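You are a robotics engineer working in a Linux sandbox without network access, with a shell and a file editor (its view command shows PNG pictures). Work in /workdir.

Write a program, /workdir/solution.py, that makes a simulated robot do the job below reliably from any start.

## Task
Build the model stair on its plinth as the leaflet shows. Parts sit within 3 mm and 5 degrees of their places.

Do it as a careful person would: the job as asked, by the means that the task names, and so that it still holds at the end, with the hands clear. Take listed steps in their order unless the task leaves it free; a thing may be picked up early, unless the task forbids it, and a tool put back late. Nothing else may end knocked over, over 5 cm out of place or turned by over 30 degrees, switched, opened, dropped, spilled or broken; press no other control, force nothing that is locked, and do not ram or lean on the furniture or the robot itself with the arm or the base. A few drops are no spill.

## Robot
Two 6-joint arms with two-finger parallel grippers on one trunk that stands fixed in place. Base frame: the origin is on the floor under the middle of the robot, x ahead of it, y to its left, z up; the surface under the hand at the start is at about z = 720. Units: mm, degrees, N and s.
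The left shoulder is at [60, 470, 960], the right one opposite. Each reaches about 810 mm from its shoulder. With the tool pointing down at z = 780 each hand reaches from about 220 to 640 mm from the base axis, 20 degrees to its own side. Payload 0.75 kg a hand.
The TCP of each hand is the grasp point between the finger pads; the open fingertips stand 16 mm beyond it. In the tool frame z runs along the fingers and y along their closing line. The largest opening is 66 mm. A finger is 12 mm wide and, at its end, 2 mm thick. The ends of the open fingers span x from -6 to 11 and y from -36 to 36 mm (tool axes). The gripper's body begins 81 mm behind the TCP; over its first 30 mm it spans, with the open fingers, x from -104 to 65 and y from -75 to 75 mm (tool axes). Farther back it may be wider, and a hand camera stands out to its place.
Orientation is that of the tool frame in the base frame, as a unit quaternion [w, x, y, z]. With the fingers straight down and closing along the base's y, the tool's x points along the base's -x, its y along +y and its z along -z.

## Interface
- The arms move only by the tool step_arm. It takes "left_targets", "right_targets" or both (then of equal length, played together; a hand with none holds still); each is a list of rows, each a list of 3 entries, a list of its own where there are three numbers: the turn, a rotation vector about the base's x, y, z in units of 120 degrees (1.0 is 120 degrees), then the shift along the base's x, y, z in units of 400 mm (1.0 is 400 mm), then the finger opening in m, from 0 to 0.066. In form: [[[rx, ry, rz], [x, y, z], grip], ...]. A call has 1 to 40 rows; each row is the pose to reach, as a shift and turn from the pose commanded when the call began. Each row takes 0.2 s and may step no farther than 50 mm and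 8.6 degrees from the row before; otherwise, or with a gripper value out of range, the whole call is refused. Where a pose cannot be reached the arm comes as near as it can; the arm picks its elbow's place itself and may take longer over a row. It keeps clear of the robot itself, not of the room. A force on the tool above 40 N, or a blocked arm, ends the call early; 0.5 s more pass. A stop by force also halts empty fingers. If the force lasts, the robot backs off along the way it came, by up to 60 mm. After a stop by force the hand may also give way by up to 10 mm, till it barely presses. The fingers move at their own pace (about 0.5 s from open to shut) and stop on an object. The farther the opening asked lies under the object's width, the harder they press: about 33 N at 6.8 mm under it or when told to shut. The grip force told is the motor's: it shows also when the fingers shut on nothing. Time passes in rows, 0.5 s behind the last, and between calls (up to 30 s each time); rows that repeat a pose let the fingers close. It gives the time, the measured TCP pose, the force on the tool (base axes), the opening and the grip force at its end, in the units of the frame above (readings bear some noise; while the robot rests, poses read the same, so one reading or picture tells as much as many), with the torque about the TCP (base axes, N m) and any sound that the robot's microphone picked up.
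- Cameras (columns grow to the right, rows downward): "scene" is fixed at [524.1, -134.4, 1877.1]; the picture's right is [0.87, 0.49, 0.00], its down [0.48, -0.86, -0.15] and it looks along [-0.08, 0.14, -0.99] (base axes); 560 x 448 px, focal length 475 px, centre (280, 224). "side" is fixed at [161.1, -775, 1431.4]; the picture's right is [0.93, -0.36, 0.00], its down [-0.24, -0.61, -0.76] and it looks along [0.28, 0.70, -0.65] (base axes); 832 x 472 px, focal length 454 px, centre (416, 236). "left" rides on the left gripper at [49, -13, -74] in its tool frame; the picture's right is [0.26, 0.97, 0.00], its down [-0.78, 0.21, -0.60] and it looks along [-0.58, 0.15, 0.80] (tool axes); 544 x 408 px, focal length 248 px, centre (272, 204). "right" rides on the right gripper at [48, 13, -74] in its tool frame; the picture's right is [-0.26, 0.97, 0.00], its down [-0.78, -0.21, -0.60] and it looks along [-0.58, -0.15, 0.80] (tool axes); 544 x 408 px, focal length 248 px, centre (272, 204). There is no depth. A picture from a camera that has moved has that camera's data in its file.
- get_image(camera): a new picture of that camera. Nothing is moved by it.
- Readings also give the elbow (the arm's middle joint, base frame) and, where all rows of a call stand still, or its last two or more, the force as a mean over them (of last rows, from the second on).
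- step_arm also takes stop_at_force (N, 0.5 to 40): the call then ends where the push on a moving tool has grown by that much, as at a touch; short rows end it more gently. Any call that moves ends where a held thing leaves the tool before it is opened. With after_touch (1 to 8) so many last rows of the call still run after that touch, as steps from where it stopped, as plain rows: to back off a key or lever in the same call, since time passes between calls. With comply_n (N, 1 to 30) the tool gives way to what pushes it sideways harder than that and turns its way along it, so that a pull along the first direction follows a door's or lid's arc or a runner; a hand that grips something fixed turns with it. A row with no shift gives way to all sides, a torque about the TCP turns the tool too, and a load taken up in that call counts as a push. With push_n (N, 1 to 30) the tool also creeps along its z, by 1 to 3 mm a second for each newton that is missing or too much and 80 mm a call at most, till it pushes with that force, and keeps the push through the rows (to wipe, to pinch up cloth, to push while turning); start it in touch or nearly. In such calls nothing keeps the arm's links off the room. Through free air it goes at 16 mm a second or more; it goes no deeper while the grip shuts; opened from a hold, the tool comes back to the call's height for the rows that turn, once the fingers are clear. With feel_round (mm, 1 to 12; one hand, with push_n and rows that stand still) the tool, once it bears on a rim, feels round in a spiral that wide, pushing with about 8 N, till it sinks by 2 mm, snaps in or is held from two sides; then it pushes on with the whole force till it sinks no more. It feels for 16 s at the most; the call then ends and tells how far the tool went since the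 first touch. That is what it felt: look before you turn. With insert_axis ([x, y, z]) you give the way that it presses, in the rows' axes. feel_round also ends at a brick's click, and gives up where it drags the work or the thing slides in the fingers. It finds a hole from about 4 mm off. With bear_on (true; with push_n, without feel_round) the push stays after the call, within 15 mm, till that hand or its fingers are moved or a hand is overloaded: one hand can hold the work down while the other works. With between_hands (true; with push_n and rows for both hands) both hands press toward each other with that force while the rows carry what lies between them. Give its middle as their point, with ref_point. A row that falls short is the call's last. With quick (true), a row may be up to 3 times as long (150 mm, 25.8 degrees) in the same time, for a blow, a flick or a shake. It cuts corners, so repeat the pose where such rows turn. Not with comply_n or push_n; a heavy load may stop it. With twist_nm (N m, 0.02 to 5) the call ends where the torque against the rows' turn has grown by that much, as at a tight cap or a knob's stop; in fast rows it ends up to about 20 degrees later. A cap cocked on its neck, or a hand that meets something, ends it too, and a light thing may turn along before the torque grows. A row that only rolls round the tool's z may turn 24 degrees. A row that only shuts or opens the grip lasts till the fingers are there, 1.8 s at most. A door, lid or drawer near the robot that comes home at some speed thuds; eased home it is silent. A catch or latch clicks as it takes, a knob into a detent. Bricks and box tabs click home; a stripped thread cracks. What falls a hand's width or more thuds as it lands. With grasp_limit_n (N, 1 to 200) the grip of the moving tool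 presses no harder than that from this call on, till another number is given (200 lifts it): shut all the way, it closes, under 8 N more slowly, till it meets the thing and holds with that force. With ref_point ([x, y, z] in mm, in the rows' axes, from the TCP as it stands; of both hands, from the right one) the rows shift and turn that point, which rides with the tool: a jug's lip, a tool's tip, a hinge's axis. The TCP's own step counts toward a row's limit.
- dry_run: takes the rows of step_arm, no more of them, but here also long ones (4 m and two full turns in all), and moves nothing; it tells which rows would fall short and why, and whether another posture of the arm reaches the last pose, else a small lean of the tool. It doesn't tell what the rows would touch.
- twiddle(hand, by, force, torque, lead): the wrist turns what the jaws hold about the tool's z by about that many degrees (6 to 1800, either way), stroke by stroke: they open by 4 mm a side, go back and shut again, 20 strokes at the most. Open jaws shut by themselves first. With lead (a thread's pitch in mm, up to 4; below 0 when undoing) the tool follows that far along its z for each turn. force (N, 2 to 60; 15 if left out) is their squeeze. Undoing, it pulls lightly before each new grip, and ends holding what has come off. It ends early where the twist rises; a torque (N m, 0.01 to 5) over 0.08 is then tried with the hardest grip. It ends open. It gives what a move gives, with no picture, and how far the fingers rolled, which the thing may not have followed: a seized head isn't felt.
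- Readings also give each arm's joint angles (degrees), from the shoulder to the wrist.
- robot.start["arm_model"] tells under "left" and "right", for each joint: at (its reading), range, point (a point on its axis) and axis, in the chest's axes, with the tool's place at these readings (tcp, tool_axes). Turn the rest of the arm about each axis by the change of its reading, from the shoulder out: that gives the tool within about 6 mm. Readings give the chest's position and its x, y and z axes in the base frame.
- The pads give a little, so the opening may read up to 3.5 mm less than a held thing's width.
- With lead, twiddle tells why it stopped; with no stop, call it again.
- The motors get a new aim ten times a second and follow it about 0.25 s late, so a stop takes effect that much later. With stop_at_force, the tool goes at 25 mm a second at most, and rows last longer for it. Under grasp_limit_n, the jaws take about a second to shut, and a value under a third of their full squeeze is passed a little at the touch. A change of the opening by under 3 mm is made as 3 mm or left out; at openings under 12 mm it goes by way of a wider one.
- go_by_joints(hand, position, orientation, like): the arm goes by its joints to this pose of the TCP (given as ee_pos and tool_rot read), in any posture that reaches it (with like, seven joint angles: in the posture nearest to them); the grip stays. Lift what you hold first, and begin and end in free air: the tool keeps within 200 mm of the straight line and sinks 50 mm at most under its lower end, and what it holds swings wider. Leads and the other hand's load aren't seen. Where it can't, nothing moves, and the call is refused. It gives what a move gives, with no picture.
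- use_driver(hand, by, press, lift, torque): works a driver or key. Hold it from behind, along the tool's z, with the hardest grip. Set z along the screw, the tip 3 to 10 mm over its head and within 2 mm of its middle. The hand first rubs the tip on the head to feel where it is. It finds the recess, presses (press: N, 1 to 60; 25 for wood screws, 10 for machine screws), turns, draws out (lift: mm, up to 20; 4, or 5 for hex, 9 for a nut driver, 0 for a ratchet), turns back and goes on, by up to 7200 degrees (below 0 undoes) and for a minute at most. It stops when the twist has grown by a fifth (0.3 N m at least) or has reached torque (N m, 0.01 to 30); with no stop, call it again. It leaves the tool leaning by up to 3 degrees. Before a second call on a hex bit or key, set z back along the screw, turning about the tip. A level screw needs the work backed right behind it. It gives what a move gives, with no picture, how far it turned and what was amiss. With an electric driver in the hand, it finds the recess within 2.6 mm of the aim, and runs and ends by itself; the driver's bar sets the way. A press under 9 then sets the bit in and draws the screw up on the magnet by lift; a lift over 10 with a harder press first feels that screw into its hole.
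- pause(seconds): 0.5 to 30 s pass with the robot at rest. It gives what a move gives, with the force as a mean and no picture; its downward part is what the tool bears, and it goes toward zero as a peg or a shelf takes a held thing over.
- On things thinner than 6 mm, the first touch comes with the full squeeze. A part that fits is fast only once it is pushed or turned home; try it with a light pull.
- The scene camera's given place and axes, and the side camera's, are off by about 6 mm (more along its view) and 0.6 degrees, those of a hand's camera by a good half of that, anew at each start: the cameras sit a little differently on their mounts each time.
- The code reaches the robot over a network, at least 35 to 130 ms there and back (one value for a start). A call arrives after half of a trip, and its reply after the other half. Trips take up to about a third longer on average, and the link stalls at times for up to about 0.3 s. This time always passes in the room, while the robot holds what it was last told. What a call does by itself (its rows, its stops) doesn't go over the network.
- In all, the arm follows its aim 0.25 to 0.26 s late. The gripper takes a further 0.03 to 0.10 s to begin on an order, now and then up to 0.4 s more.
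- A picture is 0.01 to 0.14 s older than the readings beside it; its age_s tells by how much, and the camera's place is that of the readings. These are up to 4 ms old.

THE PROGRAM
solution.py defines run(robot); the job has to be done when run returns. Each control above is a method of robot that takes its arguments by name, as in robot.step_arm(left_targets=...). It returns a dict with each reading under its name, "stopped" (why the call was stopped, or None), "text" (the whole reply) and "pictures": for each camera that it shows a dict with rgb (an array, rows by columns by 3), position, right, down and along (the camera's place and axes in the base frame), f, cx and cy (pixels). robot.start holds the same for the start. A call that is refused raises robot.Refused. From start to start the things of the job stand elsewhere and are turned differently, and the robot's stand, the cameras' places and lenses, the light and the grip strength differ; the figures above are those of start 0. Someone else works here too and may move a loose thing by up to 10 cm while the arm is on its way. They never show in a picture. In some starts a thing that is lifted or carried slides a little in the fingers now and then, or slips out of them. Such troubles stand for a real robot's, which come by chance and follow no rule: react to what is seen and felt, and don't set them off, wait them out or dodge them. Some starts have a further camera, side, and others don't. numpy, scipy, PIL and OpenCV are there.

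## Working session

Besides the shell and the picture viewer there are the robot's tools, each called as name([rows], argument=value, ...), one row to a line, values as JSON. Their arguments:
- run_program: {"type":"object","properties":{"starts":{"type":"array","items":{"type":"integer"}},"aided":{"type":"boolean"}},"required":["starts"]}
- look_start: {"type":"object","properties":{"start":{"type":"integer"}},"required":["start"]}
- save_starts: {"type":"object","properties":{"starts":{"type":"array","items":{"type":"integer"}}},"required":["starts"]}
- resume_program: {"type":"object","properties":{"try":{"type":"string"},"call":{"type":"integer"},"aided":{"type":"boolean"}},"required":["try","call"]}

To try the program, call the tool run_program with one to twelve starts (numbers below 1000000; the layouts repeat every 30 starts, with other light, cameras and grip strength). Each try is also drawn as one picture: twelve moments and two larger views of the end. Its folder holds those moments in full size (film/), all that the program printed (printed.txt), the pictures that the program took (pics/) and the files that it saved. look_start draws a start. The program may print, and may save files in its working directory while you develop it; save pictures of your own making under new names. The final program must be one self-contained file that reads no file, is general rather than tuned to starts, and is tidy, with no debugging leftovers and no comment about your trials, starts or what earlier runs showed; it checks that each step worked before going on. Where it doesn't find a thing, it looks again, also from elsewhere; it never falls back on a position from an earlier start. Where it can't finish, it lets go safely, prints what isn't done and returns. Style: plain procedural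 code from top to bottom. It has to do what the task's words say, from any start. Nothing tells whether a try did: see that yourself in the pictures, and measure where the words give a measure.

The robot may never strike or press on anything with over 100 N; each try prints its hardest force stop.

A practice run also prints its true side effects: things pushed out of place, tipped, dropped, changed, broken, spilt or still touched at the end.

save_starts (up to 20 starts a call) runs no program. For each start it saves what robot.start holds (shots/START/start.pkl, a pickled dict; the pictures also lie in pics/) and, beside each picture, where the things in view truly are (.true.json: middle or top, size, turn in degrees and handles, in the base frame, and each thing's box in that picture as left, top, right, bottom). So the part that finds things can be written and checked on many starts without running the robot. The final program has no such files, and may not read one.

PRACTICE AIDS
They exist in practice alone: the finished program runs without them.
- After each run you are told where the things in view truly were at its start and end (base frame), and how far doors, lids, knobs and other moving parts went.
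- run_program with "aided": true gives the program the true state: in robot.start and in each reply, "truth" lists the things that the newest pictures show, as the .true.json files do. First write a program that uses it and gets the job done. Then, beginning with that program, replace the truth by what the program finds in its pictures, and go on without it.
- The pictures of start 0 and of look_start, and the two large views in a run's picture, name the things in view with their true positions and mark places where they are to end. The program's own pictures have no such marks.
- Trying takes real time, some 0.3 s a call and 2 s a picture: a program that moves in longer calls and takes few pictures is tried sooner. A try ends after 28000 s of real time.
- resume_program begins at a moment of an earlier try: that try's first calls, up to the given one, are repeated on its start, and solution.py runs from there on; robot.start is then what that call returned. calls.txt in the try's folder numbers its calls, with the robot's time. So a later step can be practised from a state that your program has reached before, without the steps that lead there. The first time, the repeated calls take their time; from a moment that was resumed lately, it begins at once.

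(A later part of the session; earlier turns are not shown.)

```bash
cd /workdir; ls; wc -l src/*; cat src/g_job.py
```

```text
__pycache__
ba.py
build.py
dev.py
devhook.py
f.sh
geo.py
lg.sh
mont.py
old
olddev.py
pics
plot.py
runs
sh.py
shots
shw.py
sm.py
solution.py
src
start0
tmp
x.txt
xlib.py
   222 src/a_geom.py
   221 src/b_arm.py
   177 src/c_kit.py
   200 src/d_see.py
   301 src/e_plan.py
   302 src/f_look.py
   417 src/g_job.py
  1840 total
# ---------------------------------------------------------------- handling the parts

IN_HAND = (1, 0.3, 1, 0.8, 1.5, 0.8)


def travel(world, arm, *goals):
    """Takes an arm to the first of these sets of joint angles that it can get to, round whatever is in the way."""
    for berth, goal in [(1, goal) for goal in goals[:3]] + [(berth, goal) for goal in goals[:1] for berth in (0.4, 0.15, 0)]:
        path = route(world, arm, goal, berth)
        log('travel', arm['name'], goal.round(0), berth, None if path is None else len(path))  #D
        if path is not None:
            arm['sag'], arm['play'] = 0.5 * arm['sag'], 0.8 * arm['play']
            arrived = drive(world, arm, path, 0.2 + 0.6 * berth)
            learn(arm, goal if arrived else arm['q'])
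            return arrived
    return False


def park(world, arm):
    return np.abs(arm['q'] - PARK).max() < 8 or travel(world, arm, PARK)


def steer(world, arm, T, within):
    """Brings the tool to T, again and again until the fingertips are within that many mm of their place."""
    for _ in range(3):
        if size(carry(tool(arm), PINCH) - carry(T, PINCH)) < within:
            break
        if not glide(world, arm, T):
            return False
    return True


def back_away(world, arm):
    return glide(world, arm, tool(arm) @ frame(-BACK_OFF[-1] * EZ), pace=0.25)


def let_go(world, part, T):
    """Opens the hand that holds the part, which is then taken to be at T, and draws it back."""
    arm = world['arms'][part['holder']]
    part.update(T=T, holder=None, last=T[:3, 3])
    arm['held'] = None
    set_fingers(world, arm, opening_for(part['width'], 7))
    back_away(world, arm)
    set_fingers(world, arm, opening_for(part['width'], 20))


def calibrate(world, arm):
    """Looks at the plinth and the racks from several sides until the arm's errors are known."""
    side, good = 1 if arm['name'] == 'left' else -1, 0
    for spot in ((-60, 200, 10), (0, 0, 30), (-60, 200, 10), (0, 280, 20), (0, 60, 20), (-100, 300, 10), (0, 100, 20)):
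        points = np.multiply(spot, (1, side, 1)) + np.array(corners_of(-70, 70, -90, 90, 20, 20))
        far, last = ((230, 300), [tool(arm)[:3, 3]]) if good else ((330, 380), [])
        if good < 4 and travel(world, arm, *viewpoints(world, arm, points, far, crosswise=last)):
            good += (look(world, [arm]) or 0) > FAIR
    log('calibrated', arm['name'], good, arm['errors'])  #D
    return park(world, arm) and good > 1


def face(world, points, far, part=None, crosswise=()):
    """Brings an empty hand's camera to where it sees points well from about that far; gives the arm, or None."""
    for arm in sorted(world['arms'].values(), key=lambda arm: size(arm['base'][:3, 3] - points.mean(0))):
        park(world, other_arm(world, arm))
        if travel(world, arm, *viewpoints(world, arm, points, (far, far + 90), part, crosswise)):
            set_fingers(world, arm, WIDEST)
            return arm


def close_up(world, part, crosswise):
    points = carry(part['T'], np.vstack([part['kind']['skin'][::4]] + [part['kind']['feet']] * 6))
    return face(world, points, 130 + size(np.ptp(points, axis=0)) / 3, part, crosswise)


def steady_view(world, arm):
    """A hand's view, with the camera's frame corrected by the standing things in it."""
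    view = hand_view(world, arm)
    locate(world, [view])
    return dict(view, T=tool(arm) @ arm['mount'])


def unlike(kind, A, B):
    """Whether a part at pose A sticks out well beyond where it would be at pose B."""
    return depth_in(kind['form'], carry(inverse(B) @ A, kind['skin'])).min() < -4


def inspect(world, part, T):
    """Looks closely for the part near the pose T; if it has moved or fallen, or may lie another way, two views must agree."""
    part['T'], kind, eyes = T, part['kind'], []
    extent, loose = kind['form']['high'] - kind['form']['low'], 0.5 if len(part['rests']) == 1 else 3
    for again in range(4):
        was, middle = part['T'], carry(part['T'], kind['middle'])
        arm = close_up(world, part, eyes + [middle + 999 * was[:3, extent.argmax()]])
        view = arm and steady_view(world, arm)
        found = view and candidates(world, view, part, (middle, size(extent) / 2 + 25))
        log('inspect', part['name'], found and np.array([f[0] for f in found[:6]]), found and gap(found[0][1], np.eye(4), found[0][1][:3, 3])[3:], found and found[0][1][:3, 3])  #D
        if not found or found[0][0] < 0.25:
            break
        (best, T), eyes = found[0], [view['T'][:3, 3]]
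        agreed = again and not unlike(kind, T, was)
        if not agreed:
            part['T'] = T
            doubt_part(world, 1.5, 1.5, loose, 2 * loose, 2 * loose, 2)
        locate(world, [view], part)
        rival = any(score > 0.8 * best and unlike(kind, other, T) for score, other in found)
        if agreed or not (loose > 1 or rival or size(carry(T, kind['middle']) - middle) > 20):
            return True
    part['T'] = None
    return False


def find(world, part):
    """Finds a loose part: where it was, else by the scene camera, else by looking all over the bench with the hands."""
    if part['T'] is not None and inspect(world, part, part['T']):
        return True
    for arm in world['arms'].values():
        park(world, arm)
    found = candidates(world, scene_view(world), part, count=3)
    log('scene', part['name'], [(round(f[0], 2), f[1][:3, 3].round()) for f in found[:4]])  #D
    if any(inspect(world, part, T) for score, T in found[:2] if score > 0.1):
        return True
    part['rests'] = part['kind']['rests']
    spots = sorted(grid((110, 110), (420, 210), 0, 0, 0, 0)[:, :3] - 50 * EX, key=lambda spot: size(spot - part['last']))
    for spot in [part['last'] * (1, 1, 0.3)] + spots[:9]:
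        arm = face(world, spot + np.array(corners_of(-80, 80, -80, 80, 10, 10)), 260)
        found = candidates(world, steady_view(world, arm), part, count=3) if arm else []
        log('sweep', part['name'], spot, [(round(f[0], 2), f[1][:3, 3].round()) for f in found[:4]])  #D
        if found and found[0][0] > 0.2 and inspect(world, part, found[0][1]):
            return True
    return False


def pinch(world, part, arm, grasp, width, reach):
    """Brings open fingers round the part, looking on the way, and shuts them; tells whether they hold it."""
    if not part['holder']:
        park(world, other_arm(world, arm))
    planned, others = pose_of(world, part), things(world, part)
    slack = next((s for s in (10, 7) if room(carry(planned @ reach, finger_points(width + s))[None], 0, others) > 0.7), 5)
    set_fingers(world, arm, opening_for(width, slack))
    if not travel(world, arm, joints_for(arm, planned @ reach @ frame(-BACK_OFF[-1] * EZ))) or part['T'] is None:
        return False
    doubt_part(world, *(IN_HAND if part['holder'] else (0.5, 0.5, 0.3, 0.5, 0.5, 0.6)))
    for back, within in ((22, 1.5), (12, 1.5), (0, 1.2)):
        match = look(world, [arm], part, GOOD if back > 12 else FAIR) if back else None
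        unseen = match is not None and match < 0.3 and not part['racked']
        if unseen or not steer(world, arm, pose_of(world, part) @ reach @ frame(-back * EZ), within) or part['T'] is None:
            back_away(world, arm)
            return False
    log('  seen', part['name'], gap(pose_of(world, part), planned))  #D
    pose = pose_of(world, part)
    set_fingers(world, arm, 0)
    log('  closed', arm['width'], 'for', width, 'tool moved', gap(tool(arm), pose @ reach))  #D
    part['racked'] = False
    if not max(0.8, width - 4.5) < arm['width'] < width + 2:
        set_fingers(world, arm, opening_for(width, slack))
        back_away(world, arm)
        return False
    slide = gap(inverse(tool(arm)) @ pose, inverse(grasp), PINCH)
    part.update(T=motion(slide * (1, 0, 1, 0, 1, 0), PINCH) @ inverse(grasp), holder=arm['name'], width=width)
    arm['held'] = part
    return True


def take(world, part, hold):
    """Picks the part up or takes it from the other hand."""
    arm, grasp, width, reach, pose = hold
    giver, given = world['arms'].get(part['holder']), part.get('width')
    if giver and not (park(world, arm) and part['holder'] and travel(world, giver, joints_for(giver, pose @ inverse(part['T'])))):
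        return False
    if giver:
        doubt_part(world, *IN_HAND)
        look(world, [giver], part, FAIR)
    rise = 0 if giver else way_out(world, part)[0][2, 3] - part['T'][2, 3]
    if not pinch(world, part, arm, grasp, width, reach):
        return False
    if giver:
        giver['held'] = None
        set_fingers(world, giver, opening_for(given, 12))
        back_away(world, giver)
    else:
        glide(world, arm, frame(rise * EZ) @ tool(arm), 0.15)
    if part['holder']:
        doubt_part(world, *IN_HAND)
        match = look(world, [arm], part)
        log('  in hand', match, gap(part['T'], inverse(grasp), PINCH), arm['width'])  #D
    return part['holder'] is not None


def set_down(world, part):
    """Lays the held part on a free spot of the bench."""
    arm, pose = world['arms'][part['holder']], resting_place(world, part)
    log('SET DOWN', part['name'], None if pose is None else (pose[:3, 3], turn_of(pose)))  #D
    if pose is None:
        return False
    goal = pose @ inverse(part['T'])
    park(world, other_arm(world, arm))
    if not (travel(world, arm, joints_for(arm, frame(40 * EZ) @ goal)) and follow(world, arm, [frame(-2 * EZ) @ goal], 0.1)):
        return False
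    let_go(world, part, pose)
    part['rests'] = part['kind']['rests']
    return True


def short_of(world, part, goal):
    """How far the part's feet are at most above, and on average in front of and beside, where they are at goal."""
    offsets = carry(pose_of(world, part), part['kind']['feet']) - carry(goal, part['kind']['feet'])
    return offsets[:, 2].max(), offsets[:, 1].mean(), abs(offsets[:, 0].mean())


def lower_in(world, part, eyes, above, goal, enough, attempt):
    """Lowers the held part from above to goal a step at a time. It gives up on a rim; further in it stirs the part about.

    A snug part is first brought back against the stair, which deflects a hand sideways; the top tread has nothing behind it
    to lean on, and a finger keeps it a little forward. Later attempts aim a little aside."""
    arm, snug, stuck = eyes[0], part['kind']['snug'], 0
    aside = CHANCE.normal(size=3) * (1, 1 - snug, 0) * min(0.3 * attempt, 1.2)
    aside += (snug and part['name'] != 'tread 4') * np.array([1 if arm['name'] == 'right' else -1, -0.9, 0])
    drop, mouth, (height, out, _) = goal[2, 3] - part['place'][2, 3], above[2, 3] - goal[2, 3] - 7, short_of(world, part, goal)
    for _ in range(16):
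        tucking = snug and out > 1.6 and height + drop > 6.5
        if stuck > (0 if tucking or height > max(mouth, 7.5 - drop) else 3):
            break
        level = height + 0.5 if tucking else max(height - (8 if height < mouth else 7), -2)
        star = carry(spin(EZ, CHANCE.uniform(0, 360) + 144 * np.arange(6)), (0.4 + 0.7 * stuck) * EX)
        spots = aside + level * EZ + np.vstack([star[:6 * (stuck > 1 and not snug)], np.zeros(3)])
        if not follow(world, arm, frame(spots) @ goal @ inverse(part['T']), 0.06):
            return False
        world['doubt'] += BEARING[arm['name']]
        match = locate(world, [hand_view(world, eye) for eye in eyes], part, enough) or 0
        before, (height, out, beside) = height, short_of(world, part, goal)
        log('  lower', stuck, level, match, 'h', height + drop, 'off', gap(pose_of(world, part), part['place']), 'F', DEV['trace'][-len(eyes) - 1][3][arm['name'] + '_ft_force'])  #D
        play = 0.5 + 0.15 * attempt + 1.1 * (height + drop < mouth + drop + 1.7)
        if height + drop < 2.5 + stuck * (1 - 0.3 * snug) or (drop and height < 2.5 and max(out, beside - 0.5) < play):
            return True
        stuck = 0 if height < before - 3 or (tucking and out < 1.6) else stuck + 1 + snug * stuck
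    return False


def seated(world, part, eyes):
    """Looks whether a part that was let go sits in its place; where that isn't clear, again from other sides."""
    kind = part['kind']
    for enough in (0.5, 0.45, 0.35):
        part['T'] = part['place']
        doubt_part(world, 0.6, 0.6, 1, 0.7, 0.7, 0.7)
        match = (look(world, eyes, part) if eyes else None) or 0
        off = gap(part['T'], part['place'], carry(part['place'], kind['middle']))
        farthest = size(carry(part['T'] - part['place'], kind['form']['corners'])).max()
        log('PUT', part['name'], match, off)  #D
        if match > enough and size(off[:3]) < 2.2 and size(off[3:]) < 3.5 and farthest < (2.5 if kind['snug'] else 6):
            part['T'] = part['place']
            return True
        part['racked'] = match > 0.5
        if enough > 0.35:
            eyes = [arm for arm in [close_up(world, part, [tool(eye)[:3, 3] for eye in eyes[-1:]])] if arm]
    if not part['racked']:
        part.update(T=None, rests=kind['rests'], last=part['place'][:3, 3])
    return False


def work_home(world, part, above, goal, margin, attempts):
    """Takes the held part from that margin over the pose above down to goal, watched by the other hand, and lets go there."""
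    arm = world['arms'][part['holder']]
    watcher, posts = other_arm(world, arm), watch_post(world, part, above, goal)
    set_fingers(world, watcher, WIDEST)
    eyes = [arm, watcher] if travel(world, watcher, *posts) else [arm]
    if not part['holder']:
        return False
    doubt_part(world, *IN_HAND)
    for attempt in attempts:
        for pose in (frame(margin * EZ) @ above, above):
            match = look(world, eyes, part) or 0
            log('  at', match, gap(pose_of(world, part), part['place']))  #D
            if match < 0.3 or not glide(world, arm, pose @ inverse(part['T']), 0.1):
                return False
        if lower_in(world, part, eyes, above, goal, min(match - 0.1, GOOD), attempt):
            let_go(world, part, part['place'])
            return seated(world, part, eyes)
        if not (part['holder'] and follow(world, arm, [frame(1.4 * margin * EZ) @ above @ inverse(part['T'])], 0.1)):
            break
    return False


def put(world, part, leniency, tries):
    """Brings the held part to its place and sets it in; tells whether it sits there."""
    arm, kind = world['arms'][part['holder']], part['kind']
    widths = np.full(len(kind['turns']), part['width'])
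    costs, ways = place_costs(world, arm, part, kind['turns'] @ inverse(part['T']), widths, leniency + 2)
    part['T'] = part['T'] @ inverse(kind['turns'][costs.argmin()])
    first, above, goal = [part['place'] @ pose for pose in kind['ways'][ways[costs.argmin()]][1]]
    park(world, other_arm(world, arm))
    if not (part['holder'] and travel(world, arm, joints_for(arm, first @ inverse(part['T'])))):
        return False
    done = work_home(world, part, above, goal, 7, range(tries, tries + 6))
    if part['holder']:
        glide(world, arm, first @ inverse(part['T']))
    return done


def reseat(world, part):
    """Pinches a part that is a little out of its place and works it home without taking it out."""
    kind, arms, hover = part['kind'], list(world['arms'].values()), part['kind']['ways'][0][1][1][2, 3]
    above = frame((hover - 2 if hover < 13 else 3) * EZ) @ part['place']
    costs = [stance_costs(world, arm, part, kind['grasps'], kind['widths'], [above, part['place'], part['T']], 7, 1.5) for arm in arms]
    costs = costs + kind['costs'] + CHANCE.uniform(0, 0.5, len(kind['costs']))
    side, best = np.unravel_index(costs.argmin(), costs.shape)
    log('RESEAT', part['name'], costs.min(), arms[side]['name'], desc(kind['grasps'][best]))  #D
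    if costs.min() == np.inf or not pinch(world, part, arms[side], kind['grasps'][best], kind['widths'][best], kind['grasps'][best]):
        return False
    done = work_home(world, part, above, part['place'], 1, range(4))
    if part['holder']:
        let_go(world, part, pose_of(world, part))
        return seated(world, part, [])
    return done


def empty_hands(world):
    for arm in world['arms'].values():
        any(set_down(world, arm['held']) for _ in range(3) if arm['held'])
    return not any(arm['held'] for arm in world['arms'].values())


def mend(world, latest):
    """Looks whether the parts set before the latest are still in their places, and sees to those that aren't."""
    views = [steady_view(world, arm) for arm in world['arms'].values()]
    doubted = [part for part in world['parts'] if part['done'] and part is not latest and any(amiss(world, view, part) for view in views)]
    for part in doubted:
        log('AMISS', part['name'])  #D
        if empty_hands(world):
            part['done'] = False
            part['done'] = seated(world, part, []) or any(reseat(world, part) for _ in range(3) if part['T'] is not None)


def choose_among_twins(world, part):
    """Of the loose parts that are just like this one, gives it the one that is easiest to bring."""
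    twins = [p for p in world['parts'] if p['kind'] is part['kind'] and not (p['done'] or p['racked'] or p['T'] is None)]
    if len(twins) > 1:
        best = min(twins, key=lambda twin: plan(dict(world, parts=[p for p in world['parts'] if p is not twin]),
                                                dict(twin, place=part['place']))[1])
        for key in ('T', 'last', 'rests'):
            part[key], best[key] = best[key], part[key]


def build_in(world, part):
    """Does whatever it takes to get one part into its place."""
    choose_among_twins(world, part)
    setbacks = 0
    while setbacks < 9 and not part['done']:
        if not (part['holder'] or part['racked'] or find(world, part)):
            setbacks += 4
            continue
        for leniency in (0, 1.5, 3):
            holds, cost = plan(world, part, leniency, min(setbacks, 3))
            if holds:
                break
        log('PLAN', part['name'], setbacks, leniency, cost, holds and ' -> '.join(h[0]['name'] + ' ' + desc(h[1], h[3]) for h in holds))  #D
        if not holds or (part['holder'] and int(setbacks) in (3, 6)):
            part['racked'] = False
            setbacks += 1 if part['holder'] and set_down(world, part) else 3
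        elif part['holder'] and len(holds) == 1:
            part['done'] = put(world, part, leniency, int(setbacks))
            setbacks += 1
            mend(world, part)
        else:
            setbacks += 0.125 if take(world, part, holds[bool(part['holder'])]) else 1
    return part['done']


def clear_early(world, part):
    """Moves a loose part to a handier spot if the stair would be in the way of picking it up when its turn comes."""
    turn_comes = [p['name'] for p in world['parts']].index(part['name'])
    later = dict(world, parts=[dict(p, T=p['place']) for p in world['parts'][:turn_comes]] + world['parts'][turn_comes:])
    for leniency in (0, 0, 1.5):
        if (part['T'] is not None and easiest_pick(later, part, 0)[1] < 6) or not find(world, part):
            return
        hold, cost = easiest_pick(world, part, leniency)
        log('EARLY', part['name'], leniency, cost, easiest_pick(later, part, 0)[1], hold[0]['name'], desc(hold[1], hold[3]))  #D
        if cost < easiest_pick(later, part, 0)[1] - 3 and take(world, part, hold):
            any(set_down(world, part) for _ in range(3) if part['holder'])


def survey(world):
    """Parks the arms, finds the bench and the loose parts, and calibrates both arms."""
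    for arm in world['arms'].values():
        fit_mount(world['robot'].start, arm)
        set_aim(world, arm, world['robot'].start)
        drive(world, arm, [PARK], 0.8)
    if not any(fit_bench(world) for _ in range(3)):
        return False
    view = scene_view(world)
    fit_leaflet(world, view)
    for part in 2 * world['parts']:
        if part['T'] is None:
            found = candidates(world, view, part, count=3)
            part['T'] = found[0][1] if found and found[0][0] > 0.22 else None
            log('survey', part['name'], np.array([f[0] for f in found]), found and (found[0][1][:3, 3], turn_of(found[0][1])))  #D
    return all([calibrate(world, arm) for arm in world['arms'].values()])


def new_world(robot):
    errors = np.zeros(54)
    arms = {name: new_arm(robot.start, name, errors, slice(24 * k, 24 * k + 24)) for k, name in enumerate(SHOULDERS)}
    return dict(robot=robot, errors=errors, doubt=block_diag(ARM_DOUBT, ARM_DOUBT, np.eye(6)), parts=parts_list(),
                arms=arms, fixed=[(form, np.eye(4)) for form in [PLINTH] + RACKS])


def run(robot):
    world = new_world(robot)
    if survey(world):
        for part in world['parts'][-3:]:
            clear_early(world, part)
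        for _ in range(len(world['parts']) + 6):
            part = next((part for part in world['parts'] if not part['done']), None)
            if not (part and empty_hands(world) and build_in(world, part)):
                break
        empty_hands(world)
        for arm in world['arms'].values():
            park(world, arm)
    missing = [part['name'] for part in world['parts'] if not part['done']]
    print('Not done: ' + ', '.join(missing) if missing else 'The stair is built.')
```

```bash
cd /workdir; cat src/a_geom.py src/b_arm.py
```

```text
"""Builds the model stair with two arms, guided by the hand cameras. Lengths are in mm, angles in degrees."""
import os; os.environ["OMP_NUM_THREADS"] = os.environ["OPENBLAS_NUM_THREADS"] = "1"  #D
import cv2
import numpy as np
from scipy.linalg import block_diag
from scipy.sparse.csgraph import dijkstra
from scipy.spatial import ConvexHull
from scipy.spatial.distance import cdist
from scipy.spatial.transform import Rotation

# ---------------------------------------------------------------- rigid frames

EX, EY, EZ = np.eye(3)
CHANCE = np.random.default_rng(0)
CROSS = np.cross(np.eye(3), np.eye(3)[:, None]).reshape(3, 9)


def turn(vector):
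    K = (np.radians(vector) @ CROSS).reshape(np.shape(vector) + (3,))
    angle = np.radians(size(vector))[..., None, None] + 1e-12
    return np.eye(3) + np.sin(angle) / angle * K + 2 * (np.sin(angle / 2) / angle) ** 2 * (K @ K)


def turn_of(R):
    R = R[..., :3, :3]
    return np.degrees(Rotation.from_matrix(R.reshape(-1, 3, 3)).as_rotvec()).reshape(R.shape[:-1])


def frame(p=(0, 0, 0), R=np.eye(3)):
    p = np.asarray(p, float)
    T = np.zeros(np.broadcast_shapes(p.shape[:-1], R.shape[:-2]) + (4, 4))
    T[..., :3, :3], T[..., :3, 3], T[..., 3, 3] = R, p, 1
    return T


def spin(axis, angle):
    return frame(R=turn(np.multiply.outer(angle, axis)))


def inverse(T):
    R = np.swapaxes(T[..., :3, :3], -1, -2)
    return frame(-(R @ T[..., :3, 3:])[..., 0], R)


def carry(T, points):
    points = np.asarray(points, float)
    if points.ndim == 1:
        return T[..., :3, :3] @ points + T[..., :3, 3]
    return points @ np.swapaxes(T[..., :3, :3], -1, -2) + T[..., None, :3, 3]


def motion(x, pivot=np.zeros(3)):
    """The rigid motion that turns by x[3:] about pivot and shifts by x[:3]."""
    R = turn(x[..., 3:])
    return frame(pivot + x[..., :3] - R @ pivot, R)


def gap(A, B, pivot=None):
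    """The shift and turn, about pivot (B's origin if left out), that take frame B to frame A."""
    pivot = B[:3, 3] if pivot is None else pivot
    M = A @ inverse(B)
    return np.concatenate([carry(M, pivot) - pivot, turn_of(M)], -1)


def unit(v):
    return v / (np.linalg.norm(v, axis=-1, keepdims=True) + 1e-12)


def size(v):
    return np.linalg.norm(v, axis=-1)


def variances(*deviations):
    return np.diag(np.square(np.array(deviations, float)))


# ---------------------------------------------------------------- solid shapes and their edges

BENCH, WHITE, OAK, WALNUT, BOARD, HOLE, BLACK, PAPER = range(8)


def hull(corners, stuff):
    """A convex piece from its corners: its bounding planes and its edges."""
    corners = np.array(corners, float)
    planes = ConvexHull(corners).equations
    planes = planes[np.unique(np.round(planes, 4) + 0.0, axis=0, return_index=True)[1]]
    on = np.abs(corners @ planes[:, :3].T + planes[:, 3]) < 0.02
    edges = [(corners[i], corners[j]) for i in range(len(corners)) for j in range(i) if (on[i] & on[j]).sum() > 1]
    return dict(planes=planes, edges=edges, stuff=stuff, corners=corners)


def corners_of(x0, x1, y0, y1, z0, z1):
    return [(x, y, z) for x in (x0, x1) for y in (y0, y1) for z in {z0, z1}]


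def blocks(boxes, stuff, cuts=()):
    """Convex pieces that fill boxes (x0, x1, y0, y1, z0, z1) less the boxes in cuts."""
    boxes = [np.reshape(b, (3, 2)).astype(float) for b in boxes]
    for cut in cuts:
        cut, kept = np.reshape(cut, (3, 2)), []
        for b in boxes:
            if (np.minimum(b[:, 1], cut[:, 1]) - np.maximum(b[:, 0], cut[:, 0]) < 1e-6).any():
                kept.append(b)
                continue
            for axis in (2, 1, 0):
                for side, sign in ((0, 1), (1, -1)):
                    if sign * (cut[axis, side] - b[axis, side]) > 1e-6:
                        kept.append(b.copy())
                        kept[-1][axis, 1 - side] = b[axis, side] = cut[axis, side]
        boxes = kept
    return [hull(corners_of(*b.ravel()), stuff) for b in boxes]


def thinned(points, spacing):
    """The indices of one point from each occupied cell of a grid."""
    return np.sort(np.unique(np.round(points / spacing + 0.13), axis=0, return_index=True)[1])


def bore(x, y, z, radius):
    """Points and tangents round the mouth of an upright hole."""
    return [(x + radius * np.cos(a), y + radius * np.sin(a), z, -np.sin(a), np.cos(a), 0) for a in np.arange(12) * np.pi / 6]


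def shape(pieces, lathes=(), holes=(), step=2.5):
    """A thing's shape. Lathes are upright: (x, y, [(z, radius), ...], stuff). Holes are given by their level mouths."""
    edges = [edge for piece in pieces for edge in piece['edges']]
    pieces, rounds = list(pieces), []
    ring = [(np.cos(a), np.sin(a)) for a in np.arange(8) * np.pi / 4]
    for x, y, profile, stuff in lathes:
        for (z0, r0), (z1, r1) in zip(profile, profile[1:]):
            if z1 > z0:
                pieces.append(hull([(x + 0.96 * r * c, y + 0.96 * r * s, z) for z, r in ((z0, r0), (z1, r1))
                                    for c, s in ring], stuff))
                n = max(1, round(np.hypot(z1 - z0, r1 - r0) / step))
                rounds += [(x, y, z0 + (z1 - z0) * t, r0 + (r1 - r0) * t, (r1 - r0) / (z1 - z0), stuff)
                           for t in (np.arange(n) + 0.5) / n]
    count = max(len(p['planes']) for p in pieces)
    planes = np.array([np.vstack([p['planes']] + [p['planes'][:1]] * (count - len(p['planes']))) for p in pieces])
    lows, highs = (np.array([end(p['corners'], 0) for p in pieces]) for end in (np.min, np.max))
    form = dict(planes=planes, stuff=np.array([p['stuff'] for p in pieces]), lows=lows, highs=highs, low=lows.min(0),
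                high=highs.max(0), rounds=np.reshape(rounds, (-1, 6)), corners=np.vstack([p['corners'] for p in pieces]),
                step=step)
    points, tangents = [np.zeros((0, 3))], [np.zeros((0, 3))]
    for a, b in edges:
        n = max(1, round(size(b - a) / step))
        points.append(a + np.outer((np.arange(n) + 0.5) / n, b - a))
        tangents.append(np.tile(unit(b - a), (n, 1)))
    points, tangents = np.vstack(points), np.vstack(tangents)
    u = unit(np.cross(tangents, [0.31, 0.57, 0.76]))
    v = np.cross(tangents, u)
    filled = sum((depth_in(form, points + 0.1 * (u * np.cos(a) + v * np.sin(a))) > 0).astype(int)
                 for a in np.arange(16) * np.pi / 8 + 0.1)
    keep = np.flatnonzero((filled > 0) & (filled < 16) & (filled != 8))
    keep = keep[thinned(points[keep], step / 2)]
    rims = np.reshape(holes, (-1, 6))
    form.update(points=np.vstack([points[keep], rims[:, :3]]), tangents=np.vstack([tangents[keep], rims[:, 3:]]),
                rim=np.arange(len(keep) + len(rims)) >= len(keep))
    return form


def heights_over(form, points):
    """How far each point (in the shape's frame) lies outside the farthest plane of each piece."""
    planes = form['planes']
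    return ((points @ planes[..., :3].reshape(-1, 3).T).reshape(len(points), *planes.shape[:2]) + planes[..., 3]).max(2)


def depth_in(form, points):
    return -heights_over(form, points).min(1)


def skin_of(form, spacing):
    """Points that stand for a shape when it is moved among others."""
    axes = [np.linspace(a, b, int((b - a) / (2 * spacing)) + 2) for a, b in zip(form['low'], form['high'])]
    inner = np.stack(np.meshgrid(*axes), -1).reshape(-1, 3)
    points = np.vstack([form['corners'], form['points'], form['rounds'][:, :3], inner[depth_in(form, inner) > -0.1]])
    return points[thinned(points, spacing)]


def room(balls, radii, bodies, enough=30.0):
    """For each set of balls (set by ball by 3) its least distance from the bodies, up to enough."""
    points, radii = balls.reshape(-1, 3), np.broadcast_to(radii, balls.shape[:-1]).ravel()
    least, near_each = np.full(len(points), float(enough)), radii + enough
    low, high = (points - near_each[:, None]).min(0), (points + near_each[:, None]).max(0)
    for form, T in bodies:
        middle, half = carry(T, (form['low'] + form['high']) / 2), np.abs(T[:3, :3]) @ (form['high'] - form['low']) / 2
        if (middle - half > high).any() or (middle + half < low).any():
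            continue
        near = np.flatnonzero(np.abs(points[:, 1] - middle[1]) < half[1] + near_each)
        for axis in (0, 2):
            near = near[np.abs(points[near, axis] - middle[axis]) < half[axis] + near_each[near]]
        local = (points[near] - T[:3, 3]) @ T[:3, :3]
        rough = size(np.maximum(np.maximum(form['low'] - local, local - form['high']), 0)) - radii[near]
        keep = rough < np.maximum(least.reshape(len(balls), -1).min(1)[near // balls.shape[1]], 0)
        near, local = near[keep], local[keep]
        if len(near):
            boxed = size(np.maximum(np.maximum(form['lows'] - local[:, None], local[:, None] - form['highs']), 0))
            apart = np.maximum(heights_over(form, local), np.where(boxed > 0, boxed, -99)).min(1)
            least[near] = np.minimum(least[near], apart - radii[near])
    return least.reshape(len(balls), -1).min(1)


def cast(bodies, origin, rays):
    """Where rays from origin first meet a body: the multiple of each ray, the stuff and the face's normal."""
    reach, stuff, normal = np.full(len(rays), 1e6), np.full(len(rays), BENCH), np.tile(EZ, (len(rays), 1))
    for form, T in bodies:
        o, d = (origin - T[:3, 3]) @ T[:3, :3], rays @ T[:3, :3] + 1e-9
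        a, b = (form['low'] - o) / d, (form['high'] - o) / d
        near = np.flatnonzero(np.maximum(np.minimum(a, b).max(1), 0) < np.minimum(np.maximum(a, b).min(1), reach))
        if not len(near):
            continue
        planes = form['planes']
        slope = (d[near] @ planes[..., :3].reshape(-1, 3).T).reshape(len(near), *planes.shape[:2])
        t = -(planes[..., :3] @ o + planes[..., 3]) / slope
        entries = np.where(slope < 0, t, -1e9)
        enter = entries.max(2)
        enter[(enter > np.where(slope > 0, t, 1e9).min(2)) | (enter < 0)] = 1e7
        piece, rows = enter.argmin(1), np.arange(len(near))
        first = enter[rows, piece] < reach[near]
        rows, piece, near = rows[first], piece[first], near[first]
        reach[near], stuff[near] = enter[rows, piece], form['stuff'][piece]
        normal[near] = planes[piece, entries[rows, piece].argmax(1), :3] @ T[:3, :3].T
    return reach, stuff, normal
# ---------------------------------------------------------------- the arms
# Joint angles are waist, shoulder, elbow and three of the wrist, each counted about +z or +y of its link.

SHOULDERS = dict(left=(60, 470, 960), right=(60, -470, 960))
LOWEST, HIGHEST = np.array([-150, -70, 24, -166, 10, -166]), np.array([150, 66, 170, 166, 112, 166])
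PLAY, SOFTNESS = np.array([0.12, 0.2, 0.14, 0.09, 0.11, 0.08]), np.array([0, 1, 0.8, 4.4, 1.7, 0])
LEVERS = np.array([11, 11, 9, 3.5, 4.5, 2.5])
ARM_DOUBT = variances(1.2, 1, 1, 3, 3, 3, 14, 14, 10, 0.5, 0.5, 0.7, 1, 1, 1, 0.4, 0.4, 0.4, 0.5, 0.5, 0.5, 0.12, 0.12, 0.12)
WIDEST = 66


def links_of(q):
    """The frames of upper arm, forearm and tool, seen from the shoulder."""
    waist, shoulder, elbow, roll, pitch, twist = np.moveaxis(q, -1, 0)
    upper = spin(EZ, waist) @ spin(EY, shoulder)
    fore = upper @ frame((60, 0, 300)) @ spin(EY, elbow)
    return upper, fore, fore @ frame(300 * EZ) @ spin(EZ, roll) @ spin(EY, pitch) @ spin(EZ, twist) @ frame(199.7 * EZ)


def joints_of(T):
    """The joint angles for tool frames seen from the shoulder; what is out of reach gives a straight elbow."""
    x, y, z = np.moveaxis(carry(T, -199.7 * EZ), -1, 0)
    upper, crook = np.hypot(60, 300), np.arctan2(60, 300)
    bend = np.arccos(np.clip((x * x + y * y + z * z - upper ** 2 - 300 ** 2) / (600 * upper), -1, 1))
    lean = np.arctan2(np.hypot(x, y), z) - np.arctan2(300 * np.sin(bend), upper + 300 * np.cos(bend))
    waist = np.arctan2(y, x)
    R = (spin(EY, -np.degrees(lean + bend)) @ spin(EZ, -np.degrees(waist)) @ T)[..., :3, :3]
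    return np.degrees(np.stack([waist, lean - crook, bend + crook, np.arctan2(R[..., 1, 2], R[..., 0, 2]),
                                np.arccos(np.clip(R[..., 2, 2], -1, 1)), np.arctan2(R[..., 2, 1], -R[..., 2, 0])], -1))


def leeway(q):
    return np.minimum(q - LOWEST, HIGHEST - q).min(-1)


def tool_at(arm, q, errors=None):
    """Where the tool truly is at joint readings q.

    The errors are six joint offsets and the shifts and turns of the shoulder, of the tool, and of the tool just here."""
    e = arm['errors'] if errors is None else errors
    return arm['base'] @ motion(e[..., 6:12]) @ links_of(q + e[..., :6])[2] @ motion(e[..., 12:18] + e[..., 18:])


def joints_for(arm, T):
    e = arm['errors']
    return joints_of(inverse(arm['base'] @ motion(e[6:12])) @ T @ inverse(motion(e[12:18] + e[18:]))) - e[:6]


def tool(arm):
    return tool_at(arm, arm['q'])


def finger_shape(side, whole):
    tip, heel = corners_of(-1.6, 8.5, 0, 1.9, 16, 16), corners_of(-19.5, 18.1, 5.1, 24.1, -33.3, -33.3)
    knuckle = corners_of(-26, 30.5, 6, 27, -52, -42) + corners_of(-21, 22, 8.5, 28, -57, -57)
    pieces = [tip + heel, heel + knuckle, corners_of(-20.6, 20.3, 8.5, 27.5, -81, -57)]
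    return shape([hull(np.multiply(p, (1, side, 1)), BLACK) for p in pieces[:3 if whole else 1]], step=3 if whole else 1.5)


def palm_shape(side):
    return shape(blocks([(-23, 26, -75, 75, -112, -81), (-36, 36, -60, 60, -114, -107), (-40, 25, -28, 28, -215, -112),
                         (45, 66, 13 * side - 12, 13 * side + 12, -92, -70), (-112, -62, -23, 23, -137, -93),
                         (-70, -36, -15, 15, -150, -115)], BLACK), step=8)


FINGERS = {side: finger_shape(side, True) for side in (1, -1)}
BLADES = {side: finger_shape(side, False) for side in (1, -1)}
PALMS = dict(left=palm_shape(-1), right=palm_shape(1))
UPPER_ARM = shape(blocks([(-30, 30, -36, 36, -30, 330), (30, 90, -36, 36, 265, 335)], BLACK), step=20)
FOREARM = shape(blocks([(-32, 32, -36, 36, -30, 325)], BLACK), step=20)
FINGER_SKIN = skin_of(FINGERS[1], 6)
PALM_SKINS = {name: skin_of(form, 14) for name, form in PALMS.items()}
UPPER_SKIN, FORE_SKIN = skin_of(UPPER_ARM, 35), skin_of(FOREARM, 30)


def finger_points(opening):
    """Points on both fingers in the tool frame, for one opening or for each of several."""
    one = FINGER_SKIN + np.multiply.outer(opening, EY / 2)[..., None, :]
    return np.concatenate([one, one * (1, -1, 1)], -2)


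def hand_bodies(name, T, opening):
    return [(FINGERS[side], T @ frame(side * opening / 2 * EY)) for side in (1, -1)] + [(PALMS[name], T)]


def limbs_at(arm, q):
    upper, fore, _ = links_of(q + arm['errors'][:6])
    base = arm['base'] @ motion(arm['errors'][6:12])
    return base @ upper, base @ fore


def arm_bodies(arm):
    upper, fore = limbs_at(arm, arm['q'])
    return hand_bodies(arm['name'], tool(arm), arm['width']) + [(UPPER_ARM, upper), (FOREARM, fore)]


def read_tool(reading, name):
    w, x, y, z = reading[name + '_tool_rot']
    return frame(np.subtract(reading[name + '_ee_pos'], SHOULDERS[name]), Rotation.from_quat([x, y, z, w]).as_matrix())


def camera_of(picture):
    axes = np.array([picture['right'], picture['down'], picture['along']]).T
    return frame(picture['position'], Rotation.from_matrix(axes).as_matrix())


def new_arm(start, name, errors, span):
    """All that is known of an arm; its errors are that span of the world's."""
    T = read_tool(start, name)
    mount = inverse(frame(SHOULDERS[name]) @ T) @ camera_of(start['pictures'][name])
    q = joints_of(T)
    return dict(name=name, base=frame(SHOULDERS[name]), q=q, aim=q, width=start[name + '_width'], opening=WIDEST,
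                held=None, read=T, skew=np.zeros(6), read_mount=mount, mount=mount, errors=errors[span], span=span,
                sag=np.zeros(6), play=np.zeros(6), heading=np.zeros(6))


def take_readings(world, reply):
    """Notes where the arms are and what they have lost; the error that a tool has just where it stands fades as it moves on."""
    for name, arm in world['arms'].items():
        arm['read'] = read_tool(reply, name)
        q, local = joints_of(arm['read'] @ motion(arm['skew'])), slice(arm['span'].stop - 6, arm['span'].stop)
        kept = np.exp(-size((q - arm['q']) * LEVERS) / 150)
        world['errors'][local] *= kept
        world['doubt'][local] *= kept
        world['doubt'][:, local] *= kept
        world['doubt'][local, local] += (1 - kept ** 2) * ARM_DOUBT[18:, 18:]
        arm.update(q=q, width=reply[name + '_width'])
        part = arm['held']
        if part and arm['opening'] == 0 and arm['width'] < 0.4 * part['width']:
            log('LOST', part['name'], arm['width'], (tool(arm) @ part['T'])[:3, 3])  #D
            part.update(T=None, last=(tool(arm) @ part['T'])[:3, 3], holder=None, rests=part['kind']['rests'])
            arm['held'] = None
    return reply


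def set_aim(world, arm, reading):
    """Commands the pose at which the arm stands, so that its aim is known from here on."""
    name = arm['name']
    arm['aim'] = joints_of(read_tool(reading, name))
    take_readings(world, world['robot'].go_by_joints(hand=name, position=reading[name + '_ee_pos'],
                                                     orientation=reading[name + '_tool_rot'],
                                                     like=reading[name + '_joint angles']))
    log('aim set', name, arm['aim'], arm['q'] - arm['aim'])  #D


def aim_for(arm, q, heading):
    """The aim that brings the joints to rest at q: it leads each by its sag and, the way it heads, by its friction."""
    upper, fore, T = links_of(q)
    elbow, wrist, hand = fore[:3, 3], carry(fore, 300 * EZ), carry(T, -100 * EZ)
    moments = [0 * EZ, 7 * elbow + 10 * wrist + 11 * hand, 10 * wrist + 11 * hand - 21 * elbow] + [11 * (hand - wrist)] * 3
    axes = [EZ, upper[:3, 1], fore[:3, 1], fore[:3, 2], (fore @ spin(EZ, q[3]))[:3, 1], T[:3, 2]]
    sag = SOFTNESS * (np.cross(moments, EZ) * axes).sum(1) / 1e4
    return q + sag + arm['sag'] + heading * (PLAY + 0.55 * np.abs(sag) + arm['play'])


def steps_between(a, b, pace):
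    """Joint angles that lead from a to b in rows of a length that goes with pace."""
    way = links_of(np.linspace(a, b, 25))[2]
    shift, twist = size(np.diff(way[:, :3, 3], axis=0)), size(turn_of(way[1:] @ inverse(way[:-1])))
    count = int(24 * max(shift.max() / 46, twist.max() / 8, np.abs(b - a).max() / 24 / 12) / pace) + 1
    return list(np.linspace(a, b, count + 1)[1:])


def send(world, arm, aims):
    """Leads an arm's aim through joint angles; tells whether it got there with all that it held."""
    rows, held = [row for a, b in zip([arm['aim']] + aims, aims) for row in steps_between(a, b, 1)], arm['held']
    while rows:
        batch, rows = np.array(rows[:40]), rows[40:]
        steps = gap(links_of(batch)[2], links_of(arm['aim'])[2])
        targets = [[list(step[3:] / 120), list(step[:3] / 400), arm['opening'] / 1000] for step in steps]
        DEV['batch'] = batch  #D
        reply = take_readings(world, world['robot'].step_arm(**{arm['name'] + '_targets': targets}))
        arm['aim'] = batch[-1]
        if reply['stopped']:
            log('STOPPED', arm['name'], reply['stopped'], reply[arm['name'] + '_ft_force'], arm['width'])  #D
            set_aim(world, arm, reply)
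        if reply['stopped'] or arm['held'] is not held:
            return False
    return True


def drive(world, arm, path, pace):
    """Takes the joints through path, and at its end lets go of the lead that their friction needs."""
    aims, heading = [], np.zeros(6)
    for a, b in zip([arm['q']] + list(path), path):
        turned = np.where(np.abs(b - a) * LEVERS > 0.25, np.sign(b - a), heading)
        aims += [aim_for(arm, q, turned) for q in [a] * (turned != heading).any().item() + steps_between(a, b, pace)]
        heading = turned
    arm['heading'] = heading
    return send(world, arm, aims + [aims[-1]] * 2 + [aim_for(arm, path[-1], 0)])


def learn(arm, goal):
    """Corrects the arm's leads by how far its last move missed the joint angles goal."""
    miss = 0.28 * np.clip(goal - arm['q'], -0.6, 0.6) * np.abs(arm['heading'])
    arm['sag'] = 0.97 * arm['sag'] + 0.75 * miss
    arm['play'] = 0.97 * arm['play'] + 0.25 * miss * arm['heading']


def follow(world, arm, poses, pace):
    """Moves the tool in straight lines through poses."""
    path = []
    for begin, end in zip([tool(arm), *poses], poses):
        step = gap(end, begin)
        count = int(max(size(step[:3]) / 20, size(step[3:]) / 4)) + 1
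        path += list(joints_for(arm, motion(np.outer(np.arange(1, count + 1) / count, step), begin[:3, 3]) @ begin))
    smooth = np.abs(np.diff([arm['q']] + path, axis=0)).max() < 40
    return smooth and leeway(np.array(path)).min() > -6 and drive(world, arm, path, pace)


def glide(world, arm, T, pace=0.3):
    """Moves the tool through free air to T, and learns from how it arrives."""
    arrived = follow(world, arm, [T], pace)
    learn(arm, joints_for(arm, T) if arrived else arm['q'])
    return arrived


def set_fingers(world, arm, opening):
    if opening != arm['opening']:
        arm['opening'] = opening
        send(world, arm, [arm['aim']] * 3)
```

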